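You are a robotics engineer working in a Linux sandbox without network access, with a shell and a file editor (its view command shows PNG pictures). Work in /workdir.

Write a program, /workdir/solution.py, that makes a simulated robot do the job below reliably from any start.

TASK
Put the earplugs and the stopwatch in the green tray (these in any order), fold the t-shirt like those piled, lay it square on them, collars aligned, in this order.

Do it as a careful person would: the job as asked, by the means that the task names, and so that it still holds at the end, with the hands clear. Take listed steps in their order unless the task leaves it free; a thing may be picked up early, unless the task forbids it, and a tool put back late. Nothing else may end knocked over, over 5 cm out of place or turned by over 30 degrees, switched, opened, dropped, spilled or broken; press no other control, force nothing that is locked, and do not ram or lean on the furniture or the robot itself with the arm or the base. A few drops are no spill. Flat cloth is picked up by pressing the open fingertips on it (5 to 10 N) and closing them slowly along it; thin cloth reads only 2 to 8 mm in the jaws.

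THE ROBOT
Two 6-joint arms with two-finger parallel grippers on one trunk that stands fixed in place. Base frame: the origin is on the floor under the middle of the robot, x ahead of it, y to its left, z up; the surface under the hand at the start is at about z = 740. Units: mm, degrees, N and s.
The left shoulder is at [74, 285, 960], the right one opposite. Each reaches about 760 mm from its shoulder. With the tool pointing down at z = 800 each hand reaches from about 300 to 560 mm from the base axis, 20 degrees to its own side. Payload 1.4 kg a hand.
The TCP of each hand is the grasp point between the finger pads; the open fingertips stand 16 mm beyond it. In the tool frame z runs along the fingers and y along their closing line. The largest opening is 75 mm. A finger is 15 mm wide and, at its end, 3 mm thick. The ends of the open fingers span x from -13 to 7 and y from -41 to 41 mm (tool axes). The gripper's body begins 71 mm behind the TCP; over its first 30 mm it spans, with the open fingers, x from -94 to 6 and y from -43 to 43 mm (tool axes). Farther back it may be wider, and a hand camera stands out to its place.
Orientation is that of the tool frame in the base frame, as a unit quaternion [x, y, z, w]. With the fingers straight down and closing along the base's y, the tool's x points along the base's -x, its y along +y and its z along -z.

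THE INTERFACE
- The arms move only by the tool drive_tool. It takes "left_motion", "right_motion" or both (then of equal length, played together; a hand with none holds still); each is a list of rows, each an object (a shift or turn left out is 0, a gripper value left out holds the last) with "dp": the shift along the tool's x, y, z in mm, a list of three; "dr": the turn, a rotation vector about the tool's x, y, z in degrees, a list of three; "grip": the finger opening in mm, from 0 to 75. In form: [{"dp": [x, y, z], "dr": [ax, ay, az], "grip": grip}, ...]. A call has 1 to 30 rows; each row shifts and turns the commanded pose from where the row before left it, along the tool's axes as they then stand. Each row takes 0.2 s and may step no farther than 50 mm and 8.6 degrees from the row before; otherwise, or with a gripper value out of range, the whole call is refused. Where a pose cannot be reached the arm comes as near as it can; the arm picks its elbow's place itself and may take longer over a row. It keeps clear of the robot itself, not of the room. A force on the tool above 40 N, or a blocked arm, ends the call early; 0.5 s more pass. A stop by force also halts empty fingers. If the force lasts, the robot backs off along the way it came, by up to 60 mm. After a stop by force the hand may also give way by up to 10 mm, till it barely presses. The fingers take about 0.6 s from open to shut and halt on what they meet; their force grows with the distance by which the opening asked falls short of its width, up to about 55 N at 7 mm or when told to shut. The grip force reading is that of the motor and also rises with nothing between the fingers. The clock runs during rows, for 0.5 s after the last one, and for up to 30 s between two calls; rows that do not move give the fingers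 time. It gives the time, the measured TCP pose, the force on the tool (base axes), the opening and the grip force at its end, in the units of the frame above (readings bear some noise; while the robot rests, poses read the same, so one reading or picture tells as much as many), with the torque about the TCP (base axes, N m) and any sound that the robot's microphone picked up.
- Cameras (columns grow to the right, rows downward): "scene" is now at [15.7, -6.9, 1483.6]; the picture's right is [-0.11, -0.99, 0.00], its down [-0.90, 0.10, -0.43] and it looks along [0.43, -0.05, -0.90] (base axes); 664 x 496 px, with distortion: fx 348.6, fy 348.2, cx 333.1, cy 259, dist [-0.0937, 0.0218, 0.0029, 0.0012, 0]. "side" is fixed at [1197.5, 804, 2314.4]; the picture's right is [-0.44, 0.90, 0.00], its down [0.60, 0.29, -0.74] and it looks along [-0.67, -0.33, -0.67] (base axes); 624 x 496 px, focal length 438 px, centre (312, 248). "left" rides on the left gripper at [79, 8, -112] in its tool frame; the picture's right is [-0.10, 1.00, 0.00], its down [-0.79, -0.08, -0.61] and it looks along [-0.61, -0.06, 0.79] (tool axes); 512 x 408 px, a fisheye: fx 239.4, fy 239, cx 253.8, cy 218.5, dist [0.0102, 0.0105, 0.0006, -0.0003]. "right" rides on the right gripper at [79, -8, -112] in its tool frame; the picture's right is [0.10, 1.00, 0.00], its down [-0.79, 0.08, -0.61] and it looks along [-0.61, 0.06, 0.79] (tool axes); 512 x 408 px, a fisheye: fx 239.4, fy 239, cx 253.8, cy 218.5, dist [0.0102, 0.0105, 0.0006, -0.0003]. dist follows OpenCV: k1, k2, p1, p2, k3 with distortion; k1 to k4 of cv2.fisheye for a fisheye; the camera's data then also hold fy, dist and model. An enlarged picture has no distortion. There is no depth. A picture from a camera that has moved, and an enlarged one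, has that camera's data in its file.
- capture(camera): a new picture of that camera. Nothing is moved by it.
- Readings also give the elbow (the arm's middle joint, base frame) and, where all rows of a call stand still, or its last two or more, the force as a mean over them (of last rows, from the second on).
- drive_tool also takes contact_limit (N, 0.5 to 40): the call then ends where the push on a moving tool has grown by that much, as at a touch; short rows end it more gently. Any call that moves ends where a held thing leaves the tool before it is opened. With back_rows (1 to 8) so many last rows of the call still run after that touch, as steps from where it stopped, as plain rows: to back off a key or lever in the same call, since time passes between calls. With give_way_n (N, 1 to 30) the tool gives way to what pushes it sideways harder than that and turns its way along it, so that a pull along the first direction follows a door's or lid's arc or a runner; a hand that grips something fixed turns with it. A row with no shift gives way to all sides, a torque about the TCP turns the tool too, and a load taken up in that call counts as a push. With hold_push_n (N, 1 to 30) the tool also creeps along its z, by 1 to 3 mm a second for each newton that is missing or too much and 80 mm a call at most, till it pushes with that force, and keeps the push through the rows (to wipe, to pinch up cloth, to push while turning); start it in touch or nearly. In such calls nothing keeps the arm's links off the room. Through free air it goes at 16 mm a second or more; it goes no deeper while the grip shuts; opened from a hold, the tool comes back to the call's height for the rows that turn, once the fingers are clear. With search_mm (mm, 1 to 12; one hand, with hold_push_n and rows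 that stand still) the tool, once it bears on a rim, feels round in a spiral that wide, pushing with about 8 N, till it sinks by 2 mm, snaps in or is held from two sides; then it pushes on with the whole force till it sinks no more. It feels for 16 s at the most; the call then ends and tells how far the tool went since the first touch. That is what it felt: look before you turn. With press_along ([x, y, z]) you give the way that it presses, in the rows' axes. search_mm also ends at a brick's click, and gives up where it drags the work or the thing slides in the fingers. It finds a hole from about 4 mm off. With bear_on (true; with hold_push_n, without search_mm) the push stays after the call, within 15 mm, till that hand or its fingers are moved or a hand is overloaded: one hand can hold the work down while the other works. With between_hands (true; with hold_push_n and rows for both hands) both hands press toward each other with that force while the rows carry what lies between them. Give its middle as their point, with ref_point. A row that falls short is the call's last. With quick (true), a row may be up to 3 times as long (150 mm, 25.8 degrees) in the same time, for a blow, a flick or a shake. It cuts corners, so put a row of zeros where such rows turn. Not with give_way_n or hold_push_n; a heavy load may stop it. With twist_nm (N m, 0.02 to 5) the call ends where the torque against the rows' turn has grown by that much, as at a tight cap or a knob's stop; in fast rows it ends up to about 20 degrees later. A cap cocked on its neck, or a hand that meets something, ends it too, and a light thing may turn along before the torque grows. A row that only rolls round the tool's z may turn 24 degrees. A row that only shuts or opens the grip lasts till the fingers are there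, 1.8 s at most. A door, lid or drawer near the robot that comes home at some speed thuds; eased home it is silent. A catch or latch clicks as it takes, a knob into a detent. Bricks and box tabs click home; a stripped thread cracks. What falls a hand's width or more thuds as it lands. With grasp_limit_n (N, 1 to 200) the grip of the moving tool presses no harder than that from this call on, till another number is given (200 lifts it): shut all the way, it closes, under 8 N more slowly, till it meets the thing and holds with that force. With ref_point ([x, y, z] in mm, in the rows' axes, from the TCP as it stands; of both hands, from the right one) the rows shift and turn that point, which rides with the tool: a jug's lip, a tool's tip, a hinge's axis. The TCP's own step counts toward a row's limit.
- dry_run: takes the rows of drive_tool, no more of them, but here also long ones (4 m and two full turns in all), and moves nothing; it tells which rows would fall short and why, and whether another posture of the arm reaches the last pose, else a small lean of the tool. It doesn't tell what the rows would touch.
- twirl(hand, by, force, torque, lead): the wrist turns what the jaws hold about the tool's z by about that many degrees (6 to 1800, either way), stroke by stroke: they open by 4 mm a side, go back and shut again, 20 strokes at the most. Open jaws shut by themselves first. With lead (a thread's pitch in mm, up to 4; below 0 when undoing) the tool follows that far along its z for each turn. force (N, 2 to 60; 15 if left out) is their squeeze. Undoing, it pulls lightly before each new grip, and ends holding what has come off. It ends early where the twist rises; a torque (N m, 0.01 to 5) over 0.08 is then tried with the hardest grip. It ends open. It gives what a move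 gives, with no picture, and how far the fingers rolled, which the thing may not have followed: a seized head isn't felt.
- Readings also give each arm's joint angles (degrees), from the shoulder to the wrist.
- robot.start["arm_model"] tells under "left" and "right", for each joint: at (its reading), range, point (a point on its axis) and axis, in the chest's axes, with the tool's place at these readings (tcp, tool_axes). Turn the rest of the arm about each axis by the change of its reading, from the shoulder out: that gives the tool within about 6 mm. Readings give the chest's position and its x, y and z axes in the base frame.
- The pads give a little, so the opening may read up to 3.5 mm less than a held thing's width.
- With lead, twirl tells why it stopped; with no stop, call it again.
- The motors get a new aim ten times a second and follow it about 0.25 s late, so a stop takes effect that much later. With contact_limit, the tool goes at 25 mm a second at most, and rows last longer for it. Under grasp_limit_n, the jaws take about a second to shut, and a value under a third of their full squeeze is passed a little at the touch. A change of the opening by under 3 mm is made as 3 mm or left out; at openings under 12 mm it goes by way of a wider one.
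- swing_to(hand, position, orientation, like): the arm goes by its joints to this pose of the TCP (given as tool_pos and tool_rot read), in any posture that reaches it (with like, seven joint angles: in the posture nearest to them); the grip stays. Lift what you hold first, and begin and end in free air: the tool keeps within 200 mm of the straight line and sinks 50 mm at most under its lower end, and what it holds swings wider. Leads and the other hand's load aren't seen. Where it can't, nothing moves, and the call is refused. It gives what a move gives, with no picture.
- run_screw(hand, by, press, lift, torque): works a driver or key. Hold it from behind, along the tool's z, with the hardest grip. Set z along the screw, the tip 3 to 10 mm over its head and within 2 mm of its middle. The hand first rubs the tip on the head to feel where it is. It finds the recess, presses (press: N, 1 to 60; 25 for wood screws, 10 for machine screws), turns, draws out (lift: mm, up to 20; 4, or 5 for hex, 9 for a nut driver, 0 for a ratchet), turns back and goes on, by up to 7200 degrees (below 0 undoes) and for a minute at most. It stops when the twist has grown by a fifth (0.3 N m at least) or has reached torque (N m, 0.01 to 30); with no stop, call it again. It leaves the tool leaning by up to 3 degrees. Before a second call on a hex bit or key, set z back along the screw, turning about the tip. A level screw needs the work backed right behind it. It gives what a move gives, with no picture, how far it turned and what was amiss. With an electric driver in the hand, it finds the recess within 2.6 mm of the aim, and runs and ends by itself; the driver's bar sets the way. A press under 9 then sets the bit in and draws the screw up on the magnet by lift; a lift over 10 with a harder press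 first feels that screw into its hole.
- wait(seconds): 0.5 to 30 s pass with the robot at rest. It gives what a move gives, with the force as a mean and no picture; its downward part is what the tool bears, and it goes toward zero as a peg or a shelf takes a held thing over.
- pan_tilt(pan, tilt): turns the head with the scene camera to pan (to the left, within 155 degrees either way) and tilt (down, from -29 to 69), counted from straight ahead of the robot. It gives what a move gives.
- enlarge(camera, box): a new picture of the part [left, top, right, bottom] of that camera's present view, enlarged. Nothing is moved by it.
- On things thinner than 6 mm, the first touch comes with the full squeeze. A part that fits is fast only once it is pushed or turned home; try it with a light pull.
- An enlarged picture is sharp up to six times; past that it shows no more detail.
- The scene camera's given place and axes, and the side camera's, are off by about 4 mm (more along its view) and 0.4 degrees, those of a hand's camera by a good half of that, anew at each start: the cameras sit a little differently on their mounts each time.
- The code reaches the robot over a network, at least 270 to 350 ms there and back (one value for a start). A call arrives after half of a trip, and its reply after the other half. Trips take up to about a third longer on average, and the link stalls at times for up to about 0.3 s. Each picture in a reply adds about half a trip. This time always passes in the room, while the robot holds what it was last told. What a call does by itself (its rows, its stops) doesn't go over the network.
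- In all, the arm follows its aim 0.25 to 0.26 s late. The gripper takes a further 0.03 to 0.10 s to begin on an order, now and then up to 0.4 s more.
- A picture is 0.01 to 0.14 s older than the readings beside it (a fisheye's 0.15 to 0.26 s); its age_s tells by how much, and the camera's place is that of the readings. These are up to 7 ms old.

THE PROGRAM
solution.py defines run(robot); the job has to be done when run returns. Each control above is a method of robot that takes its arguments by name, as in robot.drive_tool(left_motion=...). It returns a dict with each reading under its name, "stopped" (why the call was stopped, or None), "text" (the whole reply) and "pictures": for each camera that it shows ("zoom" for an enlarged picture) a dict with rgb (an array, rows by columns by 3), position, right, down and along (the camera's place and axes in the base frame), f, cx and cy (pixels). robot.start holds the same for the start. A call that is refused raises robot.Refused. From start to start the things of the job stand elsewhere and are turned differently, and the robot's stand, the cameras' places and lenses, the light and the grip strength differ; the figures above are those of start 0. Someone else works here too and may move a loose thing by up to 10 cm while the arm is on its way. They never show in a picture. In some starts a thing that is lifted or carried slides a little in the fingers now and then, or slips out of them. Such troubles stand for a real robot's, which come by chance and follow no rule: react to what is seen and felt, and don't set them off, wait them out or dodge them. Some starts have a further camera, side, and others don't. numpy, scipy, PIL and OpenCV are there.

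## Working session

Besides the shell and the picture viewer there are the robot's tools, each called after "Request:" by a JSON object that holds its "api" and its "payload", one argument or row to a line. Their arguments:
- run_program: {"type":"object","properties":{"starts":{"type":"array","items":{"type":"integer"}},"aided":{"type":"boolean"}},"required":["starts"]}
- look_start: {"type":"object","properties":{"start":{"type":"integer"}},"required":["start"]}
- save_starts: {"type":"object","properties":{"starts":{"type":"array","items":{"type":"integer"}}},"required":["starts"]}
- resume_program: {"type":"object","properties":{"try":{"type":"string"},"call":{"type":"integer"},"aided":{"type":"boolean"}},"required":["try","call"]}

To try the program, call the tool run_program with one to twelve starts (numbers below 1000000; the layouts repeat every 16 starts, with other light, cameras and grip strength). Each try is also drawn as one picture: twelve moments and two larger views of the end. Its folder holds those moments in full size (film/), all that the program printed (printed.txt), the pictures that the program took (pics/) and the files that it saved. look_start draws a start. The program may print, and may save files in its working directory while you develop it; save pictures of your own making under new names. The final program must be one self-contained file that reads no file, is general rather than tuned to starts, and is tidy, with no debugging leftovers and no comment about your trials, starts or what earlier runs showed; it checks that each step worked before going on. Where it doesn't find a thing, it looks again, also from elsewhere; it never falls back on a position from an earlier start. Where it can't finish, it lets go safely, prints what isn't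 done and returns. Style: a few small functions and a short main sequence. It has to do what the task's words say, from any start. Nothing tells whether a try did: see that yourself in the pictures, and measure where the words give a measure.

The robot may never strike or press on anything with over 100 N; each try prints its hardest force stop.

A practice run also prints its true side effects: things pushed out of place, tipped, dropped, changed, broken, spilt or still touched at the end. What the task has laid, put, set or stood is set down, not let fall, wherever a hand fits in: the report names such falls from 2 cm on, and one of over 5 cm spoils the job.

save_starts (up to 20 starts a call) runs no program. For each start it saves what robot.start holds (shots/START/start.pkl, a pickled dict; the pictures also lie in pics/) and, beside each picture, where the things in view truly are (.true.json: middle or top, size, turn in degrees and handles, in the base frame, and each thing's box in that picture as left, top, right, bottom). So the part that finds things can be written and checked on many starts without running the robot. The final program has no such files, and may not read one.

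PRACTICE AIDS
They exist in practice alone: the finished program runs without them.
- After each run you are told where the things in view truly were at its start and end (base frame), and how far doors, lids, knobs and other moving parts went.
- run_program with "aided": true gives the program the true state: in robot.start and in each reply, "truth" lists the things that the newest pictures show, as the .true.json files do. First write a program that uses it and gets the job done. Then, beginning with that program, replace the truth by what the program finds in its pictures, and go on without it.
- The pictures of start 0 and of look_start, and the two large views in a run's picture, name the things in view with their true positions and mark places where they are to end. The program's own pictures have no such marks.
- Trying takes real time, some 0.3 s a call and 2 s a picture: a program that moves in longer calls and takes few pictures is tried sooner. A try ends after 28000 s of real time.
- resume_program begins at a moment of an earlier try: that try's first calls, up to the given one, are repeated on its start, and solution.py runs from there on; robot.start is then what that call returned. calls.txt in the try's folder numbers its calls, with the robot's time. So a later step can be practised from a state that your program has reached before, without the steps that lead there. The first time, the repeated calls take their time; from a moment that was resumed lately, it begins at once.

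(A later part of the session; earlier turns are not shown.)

```bash
cd /workdir/dev; wc -l f/*.py; cat f/1_arm.py
```

```text
  368 f/1_arm.py
  214 f/2_see.py
  220 f/3_things.py
  345 f/4_cloth.py
   52 f/9_debug.py
 1199 total
"""Puts the earplugs and the stopwatch in the tray, then folds the t-shirt and lays it on the pile.

The shirt lies face down with its collar away from the robot. Its sides are folded onto its back and the collar is
brought down to the hem; the packet is then towed round and carried to the pile by both hands.

Places are in the base frame (mm) and angles in degrees. A hand's place is the middle between its fingertips.
"""
import re
from collections import namedtuple
from contextlib import suppress

import cv2
import numpy as np
from scipy.ndimage import binary_fill_holes, map_coordinates
from scipy.optimize import least_squares
from scipy.spatial.transform import Rotation

X, Y, UP = np.eye(3)
SIDES = {'left': 1, 'right': -1}
TABLE, CLOTH, PILE_TOP = 740., 742., 783.  # heights
OBSTACLES = {}  # name: middle, half size and top of a thing that has been seen


class Unfinished(Exception):
    """A step could not be done."""


class Missed(Exception):
    """The hands didn't get or keep the cloth and have let go, so the move may be tried anew."""


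# ---------------------------------------------------------------- geometry

def unit(degrees):
    a = np.radians(degrees)
    return np.stack([np.cos(a), np.sin(a), 0 * a], -1)


def heading(d):
    return np.degrees(np.arctan2(d[..., 1], d[..., 0]))


def left_of(d):
    return np.cross(UP, d)


def at_z(p, z=CLOTH):
    return np.array([p[0], p[1], z])


def distance(p, q):
    return np.hypot(p[0] - q[0], p[1] - q[1])


def turn(axis, degrees=1.):
    return Rotation.from_rotvec(axis * np.asarray(degrees, float)[..., None], degrees=True).as_matrix()


def rotvec(rot):
    return Rotation.from_matrix(rot).as_rotvec(degrees=True)


def angle(a, b):
    """The angle between two orientations."""
    return np.degrees(np.arccos(((a * b).sum((-2, -1)) / 2 - .5).clip(-1, 1)))


def tool(yaw=0, lean=0):
    """Orientation of a hand that faces yaw, its fingertips level and leaning that way."""
    return turn(UP, yaw) @ turn(Y, 180 - lean)


def leaning(yaw, lean, toward):
    """Orientation of a hand that faces yaw while its fingers lean toward another heading."""
    return turn(np.cross(unit(toward), UP), lean) @ tool(yaw)


# ---------------------------------------------------------------- model of the arms

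BASE = {hand: np.array([60., 300. * side, 960.]) for hand, side in SIDES.items()}
SHOULDER, UPPER_ARM, FOREARM, WRIST_LINK = 20., 264., 252.2, 74.
TIP = np.array([-3., 0., 16.])  # from the TCP, in tool axes
WRIST = TIP + [44., 0., 166.3]
LOW, HIGH = np.array([[-88., -88., -90., -72., -86., -116.], [88., 118., 159., 99.5, 86., 116.]])
STIFF = np.array([80., 80., 80., 10., 10., 10.])  # N m per radian
PLAY = np.array([.45, 1.2, .9, 1.1, .8, .8])  # by this much friction holds each joint back
REACH = 772
PLATE_FRONT, PLATE_SIDE, PLATE_TOP = 164, 440, 867  # the plate that the arms stand on
# Balls that cover a hand, in tool axes, and the radii of those along the arm followed by these.
BALLS = np.array([(-44, 0, -130), (-44, 0, -90), (-70, 25, -70), (-70, -25, -70), (-15, 25, -70), (-15, -25, -70),
                  (-15, 20, -25), (-15, -20, -25), (-3, 20, 5), (-3, -20, 5), (82, 0, -115), (40, 0, -113)]) - TIP
RADII = np.array([50] * 5 + [58] + [50] * 4 + [52] * 2 + [40] * 2 + [28] * 4 + [22, 22, 12, 12, 24, 10])
PARK = {'left': (np.array([250., 550, 930]), tool(50)), 'right': (np.array([220., -620, 930]), tool(-60))}


def inverse(hand, tip, rots):
    """Joint angles for each orientation, and the least margin that they leave to the arm's limits."""
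    rots = rots.reshape(-1, 3, 3)
    wrist = tip - rots @ WRIST - BASE[hand]
    out, x, z = unit(heading(wrist)), rots[:, :, 0], rots[:, :, 2]
    pitch = np.arctan2(-z[:, 2], (z * out).sum(1))
    ahead = (wrist * out).sum(1) - SHOULDER - WRIST_LINK * np.cos(pitch)
    high = wrist[:, 2] + WRIST_LINK * np.sin(pitch)
    span = np.hypot(ahead, high)
    bend = np.arccos(np.clip((span ** 2 - UPPER_ARM ** 2 - FOREARM ** 2) / (2 * UPPER_ARM * FOREARM), -1, 1))
    lift = np.arctan2(ahead, high) - np.arctan2(FOREARM * np.sin(bend), UPPER_ARM + FOREARM * np.cos(bend))
    unrolled = -out * np.sin(pitch)[:, None] - UP * np.cos(pitch)[:, None]
    roll = np.arctan2((np.cross(z, unrolled) * x).sum(1), (unrolled * x).sum(1))
    sway = np.arcsin((z * left_of(out)).sum(1).clip(-1, 1))
    q = np.c_[heading(wrist), np.degrees(np.c_[lift, bend, np.pi / 2 + pitch - lift - bend, sway, roll])]
    return q, np.minimum(np.minimum(q - LOW, HIGH - q).min(1), (UPPER_ARM + FOREARM - span) * .4)


def solve(hand, tip, rot):
    return inverse(hand, tip, rot)[0][0]


def forward(hand, q):
    """The hand's place and orientation and the places of shoulder, elbow and wrist, for each row of joint angles."""
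    q = np.atleast_2d(q)
    out = unit(q[:, 0])
    joints = [BASE[hand] + SHOULDER * out]
    for length, slope in zip((UPPER_ARM, FOREARM, WRIST_LINK), np.radians(np.cumsum(q[:, 1:4], 1)).T):
        joints.append(joints[-1] + length * (out * np.sin(slope)[:, None] + UP * np.cos(slope)[:, None]))
    rots = turn(UP, q[:, 0]) @ turn(Y, q[:, 1:4].sum(1)) @ turn(X, -q[:, 4]) @ turn(UP, q[:, 5])
    return joints[-1] + rots @ WRIST, rots, np.stack(joints, 1)


def levers(hand, q):
    """How far the fingertips rise (m) for a radian of each joint."""
    heights = forward(hand, q + np.r_[np.zeros((1, 6)), np.eye(6) * .01])[0][:, 2]
    return (heights[1:] - heights[0]) / np.radians(.01) / 1000


def bearing(hand, q, force):
    """What to add to the joints' aim so that the soft arm presses down with this force, within a safe offset."""
    lever = levers(hand, q)
    return np.degrees(-min(force, .056 / (lever ** 2 / STIFF).sum()) * lever / STIFF)


def hull(opening):
    """Corners of the fingers, the gripper and its camera, from the fingertips in tool axes."""
    g = opening / 2
    rings = [(16, -13, 7, g + 3.5), (-10, -34, 7, g + 8.5), (-37, -55, 7, g + 12.5), (-59, -94, 7, 62),
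             (-85, -94, 7, 43), (-109, -90, 15, 32), (-174, -76, -12, 32)]
    body = [(x, y, z) for z, back, front, half in rings for x in (back, front) for y in (-half, half)]
    camera = [(x, y, z) for x in (66, 98) for y in (-16, 16) for z in (-130, -98)]
    return np.array(body + camera + [(35, 0, -112)]) - TIP


def clearance(tip, rots, opening, sink):
    """Least distance of the hand from the robot's plate (after sinking by sink), the table and the obstacles."""
    x, y, z = np.moveaxis(rots @ hull(opening).T + np.reshape(tip, (-1, 3, 1)), 1, 0)
    room = np.maximum(np.maximum(x - PLATE_FRONT, abs(y) - PLATE_SIDE), z - sink - PLATE_TOP).min(1)
    x, y, z = x[:, 8:], y[:, 8:], z[:, 8:]
    room = np.minimum(room, z.min(1) - TABLE - 8)
    for middle, half, top in OBSTACLES.values():
        beside = np.maximum(abs(x - middle[0]) - half[0], abs(y - middle[1]) - half[1])
        room = np.minimum(room, np.maximum(beside, z - top).min(1))
    return room


def elbow_room(hand, q, tip, rots):
    """Distance by which the hand and its camera clear their own upper arm."""
    slope, out = np.radians(q[:, 1:2]), unit(q[:, 0])
    arm = (out * np.sin(slope) + UP * np.cos(slope))[:, None]
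    parts = (tip - BASE[hand] - SHOULDER * out)[:, None] + BALLS[2:11] @ rots.transpose(0, 2, 1)
    along = (parts * arm).sum(-1, keepdims=True).clip(0, UPPER_ARM)
    return (np.linalg.norm(parts - along * arm, axis=-1) - RADII[-10:-1] - ([60] * 8 + [40])).min(1)


def apart(left, right):
    """Least distance between the two arms at these joint angles."""
    def balls(hand, q):
        tips, rots, p = forward(hand, q)
        links = [p[:, i:i + 1] + (p[:, i + 1:i + 2] - p[:, i:i + 1]) * np.arange(0, 1, .2)[:, None] for i in (0, 1)]
        return np.concatenate([*links, p[:, 2:], tips[:, None] + BALLS @ rots.transpose(0, 2, 1)], 1).astype(np.float32)

    a, b = balls('left', left), balls('right', right)
    squares = (a * a).sum(-1)[:, :, None] + (b * b).sum(-1)[:, None] - 2 * a @ b.transpose(0, 2, 1)
    return (np.sqrt(squares.clip(0)) - RADII[:, None] - RADII).min((1, 2))


def other(hand):
    return 'right' if hand == 'left' else 'left'


def strain(hand, tip, rots, margin=6, opening=45, sink=0, beside=None):
    """Joint angles for each orientation, and a price for nearing limits, obstacles or the other arm's angles beside."""
    q, room = inverse(hand, tip, rots)
    free = np.minimum(clearance(tip, rots, opening, sink), elbow_room(hand, q, tip, rots))
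    price = 20 * (np.maximum(margin - room, 0) + np.maximum(6 - free, 0))
    if beside is not None:
        price += 3 * np.maximum(46 - apart(**{hand: q, other(hand): beside}), 0)
    return q, price


def spread_turns(count, most):
    axes = np.random.default_rng(0).normal(size=(count, 3))
    return turn(axes / np.linalg.norm(axes, axis=1)[:, None], most * np.linspace(0, 1, count) ** .7)


NUDGES = spread_turns(2500, 120), spread_turns(500, 24), spread_turns(500, 6)


def nearest(hand, tip, like, **limits):
    """The orientation that reaches tip freely and is least turned from like."""
    best = like
    for nudges in NUDGES:
        rots = nudges @ best
        best = rots[np.argmin(strain(hand, tip, rots, **limits)[1] + angle(rots, like))]
    return best


def postures(tips, likes, **limits):
    """Joint angles that bring each hand to its tip, near its liked orientation and clear of the other hand."""
    q = {}
    for hand in 2 * sorted(tips, reverse=True):
        if hand not in q or len(q) == 2 and apart(**q)[0] < 44:
            rot = nearest(hand, tips[hand], likes[hand], beside=q.get(other(hand)), **limits)
            q[hand] = solve(hand, tips[hand], rot)
    return q


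# ---------------------------------------------------------------- driving the arms

class Arms:
    """Moves the arms through stations. A station maps hands to joint aims and may set 'grip', 'step' and 'rows'."""

    def __init__(self, robot):
        self.robot, self.last, self.view = robot, robot.start, None
        self.aim = {hand: self.joints(hand) for hand in SIDES}

    def pose(self, hand):
        rot = Rotation.from_quat(self.last[hand + '_tool_rot']).as_matrix()
        return self.last[hand + '_tool_pos'] + rot @ TIP, rot

    def joints(self, hand):
        return solve(hand, *self.pose(hand))

    def gap(self, hand):
        return self.last[hand + '_finger_gap']

    def steered(self, hand, q):
        """The aim that brings the sticky joints from where they are to q."""
        now = self.joints(hand)
        lag, way = self.aim[hand] - now, np.sign(q - now)
        return np.where(abs(q - now) < .1, self.aim[hand], q + np.where(way * lag > .5 * PLAY, lag, way * PLAY))

    def rows(self, station, hands):
        """The rows that lead from the present aims to the station's, which become the aims."""
        ends, count = {hand: station.get(hand, self.aim[hand]) for hand in hands}, station.get('rows', 1)
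        for hand in hands:
            tips, rots, _ = forward(hand, np.linspace(self.aim[hand], ends[hand], 9))
            shift = np.linalg.norm(np.diff(tips, axis=0), axis=1).max() / station.get('step', 44)
            count = max(count, int(np.ceil(8 * max(shift, angle(rots[:-1], rots[1:]).max() / 8.2))))
        rows = [{} for _ in range(count)]
        for hand in hands:
            tips, rots, _ = forward(hand, np.linspace(self.aim[hand], ends[hand], count + 1))
            for row, shift, a, b in zip(rows, np.diff(tips - rots @ TIP, axis=0), rots, rots[1:]):
                row[hand] = {'dp': (a.T @ shift).tolist(), 'dr': rotvec(a.T @ b).tolist()}
            if 'grip' in station and hand in station:
                rows[0][hand]['grip'] = float(station['grip'])
        self.aim.update(ends)
        return rows

    def go(self, *stations, **options):
        """Plays the stations and tells whether all went well. One that is out of reach is skipped."""
        hands = [hand for hand in SIDES if any(hand in station for station in stations)]
        rows = [(i, row) for i, station in enumerate(stations) for row in self.rows(station, hands)]
        for first in range(0, len(rows) if hands else 0, 30):
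            part = rows[first:first + 30]
            motions = {hand + '_motion': [row[hand] for _, row in part] for hand in hands}
            self.last = self.robot.drive_tool(**motions, **options)
            short = re.search(r'out of reach.*?row (\d+)', self.last['text'])
            if self.last['stopped'] or short:
                self.aim.update({hand: self.joints(hand) for hand in hands})
                if short:
                    self.go(*stations[part[min(int(short[1]), len(part)) - 1][0] + 1:], **options)
                return False
        return True

    def path(self, ways, end=None, likes=None, step=35, opening=10):
        """Stations along each hand's way, in the orientations likes or else turning evenly toward end."""
        def rots(q):
            return {h: forward(h, q[h])[1][0] for h in ways}

        q, lead, stations = {h: self.joints(h) for h in ways}, dict.fromkeys(ways, 0), []
        count = len(next(iter(ways.values())))
        if not likes:
            end = rots(postures({h: way[-1] for h, way in ways.items()}, end or rots(q), opening=opening))
        for i in range(count):
            like = {h: likes[h][i] if likes else rot @ turn(rotvec(rot.T @ end[h]), 1 / (count - i))
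                    for h, rot in rots(q).items()}
            was, q = q, postures({h: way[i] for h, way in ways.items()}, like, opening=opening)
            lead = {h: np.clip(lead[h] + 2 * (q[h] - was[h]), -PLAY, PLAY) for h in ways}
            stations.append({'step': step, **{h: q[h] + lead[h] for h in ways}})
        return stations

    def follow(self, ways, **manner):
        return self.go(*self.path(ways, **manner))

    def settle(self, hand, tip, rot, step=8, tries=1):
        """Brings a hand to rest as exactly as can be at a pose close by, unless it lands on something first."""
        q = postures({hand: tip}, {hand: rot}, margin=2, opening=self.gap(hand))[hand]
        for _ in range(tries):
            free = self.go({hand: self.steered(hand, q), 'step': step}, {'rows': 1})
            if not free or self.last[hand + '_force'][2] > 8 or np.linalg.norm(self.pose(hand)[0] - tip) < 4.5:
                break

    def set_grip(self, hand, opening, force):
        """Stops pressing down and works the fingers where they are. Tells whether they hold something."""
        tip, rot = self.pose(hand)
        eased = {hand: solve(hand, tip + UP * 4, rot), 'rows': 3}
        self.go(eased, {**eased, 'grip': opening, 'rows': 4 if opening else 6}, grasp_limit_n=force)
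        return self.holding(hand)

    def holding(self, hand):
        return self.gap(hand) > 35 and self.last[hand + '_grasp_force'] > 5

    def travel(self, goals, **more):
        """Takes the hands through free air to their joint aims, in the order that keeps the arms farthest apart."""
        def room(order):
            at, least = dict(self.aim), 55
            for move in order:
                least = min(least, apart(**{h: np.linspace(at[h], move.get(h, at[h]), 12) for h in SIDES}).min())
                at.update(move)
            return least

        singly = [{hand: q} for hand, q in goals.items()]
        order = max([goals], singly, singly[::-1], key=room)
        if not any(self.go(*[{**move, **more} for move in order], {'rows': 1}) for _ in range(2)):
            raise Unfinished('an arm is blocked')

    def park(self, hands):
        self.travel({hand: solve(hand, *PARK[hand]) for hand in hands})

    def clear_view(self):
        """Swings the arms out of the way and turns the head to the table."""
        for hand, (tip, rot) in PARK.items():
            self.last = self.robot.swing_to(hand=hand, position=(tip - rot @ TIP).tolist(),
                                            orientation=Rotation.from_matrix(rot).as_quat().tolist())
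            self.aim[hand] = self.joints(hand) if self.last['stopped'] else solve(hand, tip, rot)
        self.robot.pan_tilt(pan=0, tilt=62)
        self.view = self.capture('scene')

    def capture(self, camera):
        return self.robot.capture(camera=camera)['pictures'][camera]

    def look(self, middle, half):
        """An enlarged picture, by the head's camera, of the table within half (x, y) of middle."""
        corners = [at_z(middle, TABLE) + [half[0] * i, half[1] * j, 0] for i in (-1, 1) for j in (-1, 1)]
        seen, size = project(self.view, corners), self.view['rgb'].shape[1::-1]
        box = np.r_[seen.min(0).clip(0, size), seen.max(0).clip(0, size)].astype(int)
        return self.robot.enlarge(camera='scene', box=box.tolist())['pictures']['zoom']

    def let_go(self):
        """Lowers whatever a hand still holds till it touches, then opens and lifts the hand."""
        for hand in SIDES:
            self.aim[hand] = self.joints(hand)
        shut = [hand for hand in SIDES if self.gap(hand) < 30 or self.holding(hand)]
        if shut:
            self.go(*self.path({hand: [at_z(self.pose(hand)[0], TABLE + 10)] for hand in shut}), contact_limit=10)
            for hand in shut:
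                self.set_grip(hand, 70, 200)
            self.follow({hand: [at_z(self.pose(hand)[0], PILE_TOP + 90)] for hand in shut})
```

```bash
cd /workdir/dev; cat f/4_cloth.py
```

```text
# ---------------------------------------------------------------- handling cloth

HALF_WIDTH = 101  # from the shirt's middle line to each lengthwise fold
ROLL = np.eye(6)[5]  # a slight roll keeps a row from waiting for the fingers


def stances(held, outs, yaws, opening):
    """Orientations with level fingertips and well bent elbows that face about yaws, or else close along outs."""
    twist, lean = (grid.ravel() for grid in np.meshgrid(np.arange(-180., 180, 4), np.arange(-60., 61, 2)))
    askew = abs(twist if yaws else (twist + 90) % 180 - 90)
    rots, beside = {}, None
    for hand in 2 * list(held):
        options = tool((yaws[hand] if yaws else heading(outs[hand]) - 90) + twist, lean)
        q, price = strain(hand, held[hand] + outs[hand] * opening / 4, options, sink=28, beside=beside)
        best = np.argmin(price + np.hypot(3 * askew, lean) + .05 * abs(q[:, 5]) + 1.5 * np.maximum(55 - q[:, 2], 0))
        rots[hand], beside = options[best], q[best] if len(held) == 2 else None
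    return rots


def close_on(arms, at, hands, opening, stack):
    """Presses the open fingertips on the cloth and closes them slowly. at(hand, height, gap) gives the joint angles."""
    def pressed(force, gap=opening, roll=0):
        q = {h: at(h, 0, gap) for h in hands}
        return {h: landed[h] + q[h] + share * bearing(h, q[h], force) + roll * ROLL for h in hands}

    for share in (1, .85, .7):
        arms.go(*[{**{h: at(h, z + stack) for h in hands}, 'step': 30, 'grip': opening} for z in (60, 28)])
        arms.go({**{h: arms.steered(h, at(h, 16 + stack)) for h in hands}, 'rows': 2})
        landed = {h: arms.steered(h, at(h, -3)) - at(h, 0) for h in hands}
        if arms.go(*[{**pressed(force), 'rows': 2} for force in (0, 3, 8)], {'rows': 1}):
            break
    gaps = [*np.linspace(opening, 13, int(opening / 7) + 1)[1:], 0, 0, 0]
    if not arms.go(*[{**pressed(8, max(gap - 4, 6), .3 * (-1) ** i), 'grip': gap} for i, gap in enumerate(gaps)]):
        arms.go({**pressed(3, 6), 'grip': 0, 'rows': 4})


def pinch(arms, outline, held, outs, opening, yaws=None, sweep=0, stack=0, least=1):
    """Pinches an edge: one fingertip presses on held, the other comes in from the side outs. Gives the hands' errors.

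    The inner fingertip stands higher by stack and stays in place if sweep is 1. A hand whose grip reads less than
    least tries again, deeper in and on a stack also steeper, and its entry in held follows.
    """
    hands, rots = list(held), stances(held, outs, yaws, opening)
    spots = {h: held[h] + outs[h] * opening / 2 for h in hands}
    arms.travel(postures({h: spots[h] + UP * 90 for h in hands}, rots), grip=opening)
    level, trust = (CLOTH + 11, .7) if stack else (CLOTH + 2, 1)
    errors = {h: trust * hand_error(arms, h, outline, level) for h in hands}
    touch = {h: spots[h] - errors[h][:3] + UP * (1 + 9 * abs(rots[h][2, 0]) + stack / 3) for h in hands}
    for h in hands:
        beside = solve(other(h), touch[other(h)], rots[other(h)]) if len(hands) == 2 else None
        righted = turn(-.7 * errors[h][3:]) @ rots[h]
        rots[h] = nearest(h, touch[h], righted, opening=opening, sink=28, margin=3, beside=beside)

    def at(h, z, gap=opening):
        tilt = turn(left_of(outs[h]), np.degrees(np.arcsin(stack / max(gap, 22))))
        return solve(h, touch[h] + UP * z - outs[h] * sweep * (opening - gap) / 2, tilt @ rots[h])

    close_on(arms, at, hands, opening, stack)
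    for _ in range(3):
        weak = [h for h in hands if arms.gap(h) < least]
        if not weak:
            break
        arms.go(*[{**{h: arms.steered(h, at(h, 4, gap)) for h in weak}, 'grip': gap, 'rows': 2}
                  for gap in (16, opening / 2, opening)])
        for h in weak:
            touch[h], held[h] = touch[h] - outs[h] * 5, held[h] - outs[h] * 5
            rots[h] = turn(left_of(outs[h]), 5 if stack else 0) @ rots[h]
        close_on(arms, at, weak, opening, stack)
    check_grip(arms, {h: [touch[h] + UP * 10] for h in hands})
    return {h: errors[h][:3] for h in hands}


def check_grip(arms, ways):
    """If one of the hands holds no cloth, they go back down their ways, let go and park."""
    if any(arms.gap(hand) <= .6 for hand in ways):
        arms.follow({h: way[::-1] for h, way in ways.items()}, step=25)
        release(arms, {h: SIDES[h] * Y * 12 for h in ways})
        arms.park(ways)
        raise Missed


def release(arms, aways, opening=35, rise=10):
    """Opens the fingers on the laid cloth, draws each hand off along its way and lifts it."""
    tips = {h: arms.pose(h)[0] for h in aways}
    ways = {h: [tips[h] + away + UP * rise, tips[h] + 1.3 * away + UP * 90] for h, away in aways.items()}
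    off, up = arms.path(ways, opening=opening)
    loose = {h: arms.aim[h] + .5 * ROLL for h in aways}
    arms.go({**loose, 'grip': 16, 'rows': 2}, {**off, 'grip': opening, 'step': 18}, up)


def arc(start, end, height, count=8):
    t = np.radians(np.linspace(0, 180, count + 1)[1:])[:, None]
    return start + (end - start) * (1 - np.cos(t)) / 2 + UP * height * np.sin(t)


def abreast(way, across, errors):
    """The ways of two hands that go on either side of a middle way."""
    return {h: np.array(way) + side * np.array(across) - errors[h] for h, side in SIDES.items()}


# ---------------------------------------------------------------- folding

def draw_near(arms, outline, flat):
    """Draws the shirt by its hem toward the robot, so that the hands reach the collar."""
    v = left_of(flat.u)
    outs = {h: side * v for h, side in SIDES.items()}
    held = {h: rim(outline, flat.u, outs[h], flat.hem @ flat.u + 52) - outs[h] * 22 for h in SIDES}
    errors = pinch(arms, outline, held, outs, 40, dict.fromkeys(SIDES, heading(flat.u)))
    middle, across = (held['left'] + held['right']) / 2, (held['left'] - held['right']) / 2 + 20 * v
    way = [middle + UP * 12, middle + UP * 14 - flat.u * (flat.hem[0] - PLATE_FRONT - 21)]
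    arms.follow(abreast(way, across, errors), step=20)
    release(arms, {h: outs[h] * 10 for h in SIDES})
    arms.park(SIDES)


def fold_sleeve(arms, hand, outline, flat):
    """Turns one side of the shirt over onto its back, by the cuff."""
    side = SIDES[hand]
    w = side * left_of(flat.u)
    out, cuff = unit(heading(w) + 28 * side), extreme(GRID[outline], .26 * flat.u + w)
    held = cuff + side * left_of(out) * 24 - out * 24
    error = pinch(arms, with_hem(outline, flat), {hand: held}, {hand: out}, 40)[hand]
    flap = (held - cuff) @ w + flat.span - HALF_WIDTH
    way = arc(held + out * 20, held - w * (2 * flap - 5) + flat.u * 11 + UP * 18, .52 * flap - 9)
    arms.follow({hand: way - error}, end={hand: turn(UP, -45 * side) @ arms.pose(hand)[1]})
    release(arms, {hand: 0 * w}, rise=25)
    arms.park([hand])


def fold_corner(arms, hand, outline, flat, corner, line):
    """Turns in a corner of the hem that hasn't come along with the sleeve."""
    u = flat.u
    w = SIDES[hand] * left_of(u)
    held = rim(outline, u, w, max(corner @ u + 14, np.array([PLATE_FRONT + 64, corner[1], 0]) @ u)) - w * 22
    error = pinch(arms, with_hem(outline, flat), {hand: held}, {hand: w}, 40)[hand]
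    along = max(flat.hem @ u + 30, np.array([PLATE_FRONT + 62, flat.hem[1], 0]) @ u)
    end = at_z(u * along + w * (line - 63), CLOTH + 18)
    arms.follow({hand: arc(held + w * 20, end, 45, 6) - error})
    release(arms, {hand: 0 * w}, rise=25)
    arms.park([hand])


def fold_side(arms, hand, outline, flat, pile):
    """Folds one side in, till its edge is straight. Gives the new outline."""
    u = flat.u
    w = SIDES[hand] * left_of(u)
    for _ in range(4):
        points = GRID[outline]
        line = np.median([rim(outline, u, w, flat.hem @ u + along) @ w for along in range(280, 460, 20)])
        corner = extreme(points[points @ u[:2] < flat.hem @ u + 170], w)
        with suppress(Missed):
            if line - flat.hem @ w > HALF_WIDTH + 55:
                fold_sleeve(arms, hand, outline, flat)
            elif corner @ w - line > 22:
                fold_corner(arms, hand, outline, flat, corner, line)
            else:
                break
        outline = find_shirt(arms, pile)
    return outline


def fold_collar(arms, outline, pile):
    """Lifts the strip by its shoulders and turns it over, so that the collar lands on the hem."""
    top, u, _ = long_axis(outline, X, .1, .88)
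    v, yaw, down = left_of(u), heading(u), 33
    outs = {h: unit(yaw + side * 55) for h, side in SIDES.items()}
    held = {h: rim(outline, u, side * v, top @ u - down) - side * v * 24 for h, side in SIDES.items()}
    yaws = {h: yaw - side * 35 for h, side in SIDES.items()}
    errors = pinch(arms, outline, held, outs, 46, yaws, sweep=.8, least=2.2)
    middle, across = (held['left'] + held['right']) / 2, v * ((held['left'] - held['right']) @ v / 2 + 4)
    flap, high = SHIRT_LENGTH / 2 - down + 7, 88

    def inward(twist, lean, toward):
        return {h: leaning(yaw - side * twist, lean, yaw - side * toward) for h, side in SIDES.items()}

    def lying():
        seen = np.any(cloth_patches(arms.look(*SHIRT_PLACE), pile, CLOTH + 2), 0)
        return seen, -end_line(seen, middle, -u)

    def over(places):
        hinge = at_z(u * (max(hem, PLATE_FRONT + 51) + down - 15 + flap) + v * (middle @ v + shift))
        return abreast([hinge + u * x + UP * z for x, z in places], across, {h: .6 * errors[h] for h in SIDES})

    up = abreast([middle + u * x + UP * z for x, z in ((5, 20), (25, 70), (45, 125))], across, errors)
    arms.follow(up, end=inward(65, 55, 60), step=30)
    check_grip(arms, up)
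    seen, hem = lying()
    shift = np.clip(np.mean([rim(seen, u, side * v, hem + 40) @ v for side in (1, -1)]) - middle @ v, -28, 28)
    slope = np.arcsin(high / flap)
    arms.follow(over([(130, 85), (80, 75), (30, 72), (-20, 75)]), end=inward(105, 62, 90), step=30)
    check_grip(arms, up)
    flat_hands = inward(112, 46, 100)
    taut = [(-70, 85), (-115, high + 2), (-155, high + 8), (-flap * np.cos(slope), high + 8)]
    arms.follow(over(taut), end=flat_hands, step=30)
    slid = np.clip(hem - lying()[1], 0, 50)
    hem -= slid
    slopes = slope * np.array([1.1 if slid > 8 else .9, .66, .33, 0])
    arms.follow(over([(-flap * np.cos(t), max(24, 8 + flap * np.sin(t))) for t in slopes]), end=flat_hands, step=25)
    release(arms, {h: side * v * 12 - u * 18 for h, side in SIDES.items()}, 36, 5)
    arms.park(SIDES)


def fold_shirt(arms, pile):
    """Folds the face-down shirt: both sides onto its back, then in half."""
    for tries_left in (2, 1, 0):
        outline = find_shirt(arms, pile)
        flat = flat_frame(outline)
        if flat.hem[0] <= PLATE_FRONT + 41 or not tries_left:
            break
        with suppress(Missed):
            draw_near(arms, outline, flat)
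    for hand in SIDES:
        outline = fold_side(arms, hand, outline, flat, pile)
    if long_axis(outline, X, .1, .88)[2] > pile.width + 70:
        raise Unfinished('the sides do not stay folded')
    for _ in range(3):
        with suppress(Missed):
            fold_collar(arms, outline, pile)
        outline = find_shirt(arms, pile)
        if np.ptp(GRID[outline] @ flat.u[:2]) < .75 * SHIRT_LENGTH:
            return
    raise Unfinished('the shirt does not stay folded in half')


# ---------------------------------------------------------------- laying it on the pile

def folded(arms, pile):
    """The folded shirt's outline and box. Its print lies toward the fold, away from the collar."""
    def spot(pic):
        patch = next(iter(cloth_patches(pic, pile, CLOTH + 11)), None)
        printed = None if patch is None else morph(solid(patch), cv2.MORPH_ERODE, 8) & ~patch
        if printed is not None and printed.sum() > 50:
            return solid(patch), packet(solid(patch), heading(GRID[solid(patch)].mean(0) - GRID[printed].mean(0)))

    return search(arms, 'front of the folded t-shirt', spot, SHIRT_PLACE)


def swing_round(arms, outline, shirt):
    """Tows the folded shirt by its fold through a half circle, so that its collar points away from the robot."""
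    u, lead, radius, last = -shirt.u, 150, 45, 205
    v = left_of(u)
    held = rim(outline, v, u, shirt.middle @ v) - u * 36
    error = pinch(arms, outline, {'left': held}, {'left': u}, 50, {'left': heading(u) - 100}, sweep=.7, stack=4)['left']
    axle = held - u * lead
    lane = np.clip(OBSTACLES[TRAY.name][0][1] - 375, axle[1], max(axle[1], 70))
    entry = at_z([PLATE_FRONT + 124 + lead, lane])
    poses = [(axle + (entry - axle) * share, heading(u)) for share in (0, .5, 1)]
    poses += [(entry + v * radius + unit(t - 90) * radius, t) for t in np.linspace(heading(u), last, 10)[1:]]
    poses += [(poses[-1][0] + unit(float(last)) * 30 + Y * 10, last)]
    way = [p + unit(float(t)) * lead + UP * 8 - error for p, t in poses]
    likes = []
    for tip, (_, t) in zip(way, poses):
        out, far = heading(tip - BASE['left']), distance(tip, BASE['left'])
        likes.append(leaning(min(t - 95, out + 106), np.clip((far - 420) / 5, 0, 35), out))
    arms.follow({'left': way}, likes={'left': likes}, step=25)
    release(arms, {'left': -X * 5}, 40, 20)
    arms.park(['left'])


def carry(arms, outline, shirt, pile):
    """Takes both halves at the sides near the collar, lets the shirt hang, and lays it on the pile fold first."""
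    u, v, to, last = shirt.u, left_of(shirt.u), pile.u, left_of(pile.u)
    outs = {h: side * v for h, side in SIDES.items()}
    rims = {h: rim(outline, u, outs[h], shirt.middle @ u + shirt.length / 2 - 64) for h in SIDES}
    bite = np.clip(((rims['left'] - rims['right']) @ v - 114) / 2, 44, 62)
    held = {h: rims[h] - outs[h] * bite for h in SIDES}
    errors = pinch(arms, outline, held, outs, bite + 12, dict.fromkeys(SIDES, heading(u)), sweep=1, stack=5, least=5.6)
    middle, half = (held['left'] + held['right']) / 2, (held['left'] - held['right']) @ v / 2 + 6
    hang = (middle - shirt.middle) @ u + shirt.length / 2
    end = pile.middle + to * (hang - shirt.length / 2 + 8) + last * ((middle - shirt.middle) @ v) / 2

    def within_reach(way, across, trust):
        ways = abreast(way, across, {h: trust * errors[h] for h in SIDES})
        back = np.maximum(np.linalg.norm(ways['left'] - BASE['left'], axis=1) - REACH, 0)[:, None] * [-1 / 3, 1, 0]
        return {'left': ways['left'] + back + UP * 12, 'right': ways['right'] + back}

    def outward(pitch, left, right):
        rolls = {'left': -left, 'right': right}
        return {h: turn(UP, heading(to)) @ turn(X, rolls[h]) @ tool(0, pitch) for h in SIDES}

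    def curve(foot, ahead, shares):
        return [foot - ahead * hang * x + UP * (hang * z + 20) for x, z in shares]

    lift = curve(middle, u, ((0, 0), (.12, .3), (.3, .58), (.5, .85), (.6, 1.2)))
    arms.follow(abreast(lift, v * half, errors), step=40)
    check_grip(arms, abreast(lift, v * half, errors))
    above = end - to * (hang - 5) + UP * (hang + 25)
    above += to * max(0, PLATE_FRONT + 28 + half * abs(last[0]) - above[0])
    shares = np.array([.15, .3, .45, .6, .8, .97, 1])
    over = [lift[-1] + (above - lift[-1]) * [share ** 3, share, share] + UP * 30 * (share < 1) for share in shares]
    across = half * unit(heading(v) + (heading(to) - heading(u)) * np.minimum(1, 1.5 * shares))
    arms.go(*arms.path(within_reach(over, across, .7), end=outward(10, 35, 12), step=30), {'rows': 3})
    lay = curve(end, to, ((.88, .88), (.74, .76), (.55, .6), (.36, .41), (.17, .2), (0, 0)))
    arms.follow(within_reach(lay, half * last, .5), end=outward(25, 45, 25), step=30)
    release(arms, {'left': last * 30}, 34, 4 + 14 * abs(arms.pose('left')[1][2, 1]))
    release(arms, {'right': -last * 30}, 40, 4)
    arms.park(SIDES)


def lies_square(arms, pile):
    """Whether the pile is still about as large, and in the same place, with the shirt on it."""
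    pic = arms.look(pile.middle, (200, 200))
    seen = patches(solid(blue(plan(pic, PILE_TOP + 14))) & solid(blue(plan(pic, CLOTH + 12))), 20000)
    if not seen:
        return False
    top = packet(seen[0], heading(pile.u))
    return distance(top.middle, pile.middle) <= 25 and top.length <= pile.length + 25 and top.width <= pile.width + 40


def lay_on_pile(arms, pile):
    """Turns the folded shirt the way the piled ones lie, lays it on them and checks how it has landed."""
    for _ in range(5):
        outline, shirt = folded(arms, pile)
        with suppress(Missed):
            if abs(heading(shirt.u)) > 125:
                swing_round(arms, outline, shirt)
                continue
            pile = find_pile(arms)
            carry(arms, outline, shirt, pile)
            if not cloth_patches(arms.look(*SHIRT_PLACE), pile, CLOTH + 2, 20000):
                break
    else:
        raise Unfinished('the shirt is still on the table')
    if not lies_square(arms, pile):
        raise Unfinished('the shirt does not lie square on the pile')


# ---------------------------------------------------------------- the job

STEPS = (('put the earplugs and the stopwatch in the tray', stow_things),
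         ('fold the t-shirt', fold_shirt),
         ('lay it square on the pile', lay_on_pile))


def run(robot):
    arms, to_do = Arms(robot), list(STEPS)
    try:
        arms.clear_view()
        pile = find_pile(arms)
        while to_do:
            to_do[0][1](arms, pile)
            to_do.pop(0)
    except Exception as trouble:
        print(f'Stopped: {trouble}. Not done: {"; ".join(name for name, _ in to_do)}.')
        arms.let_go()
```

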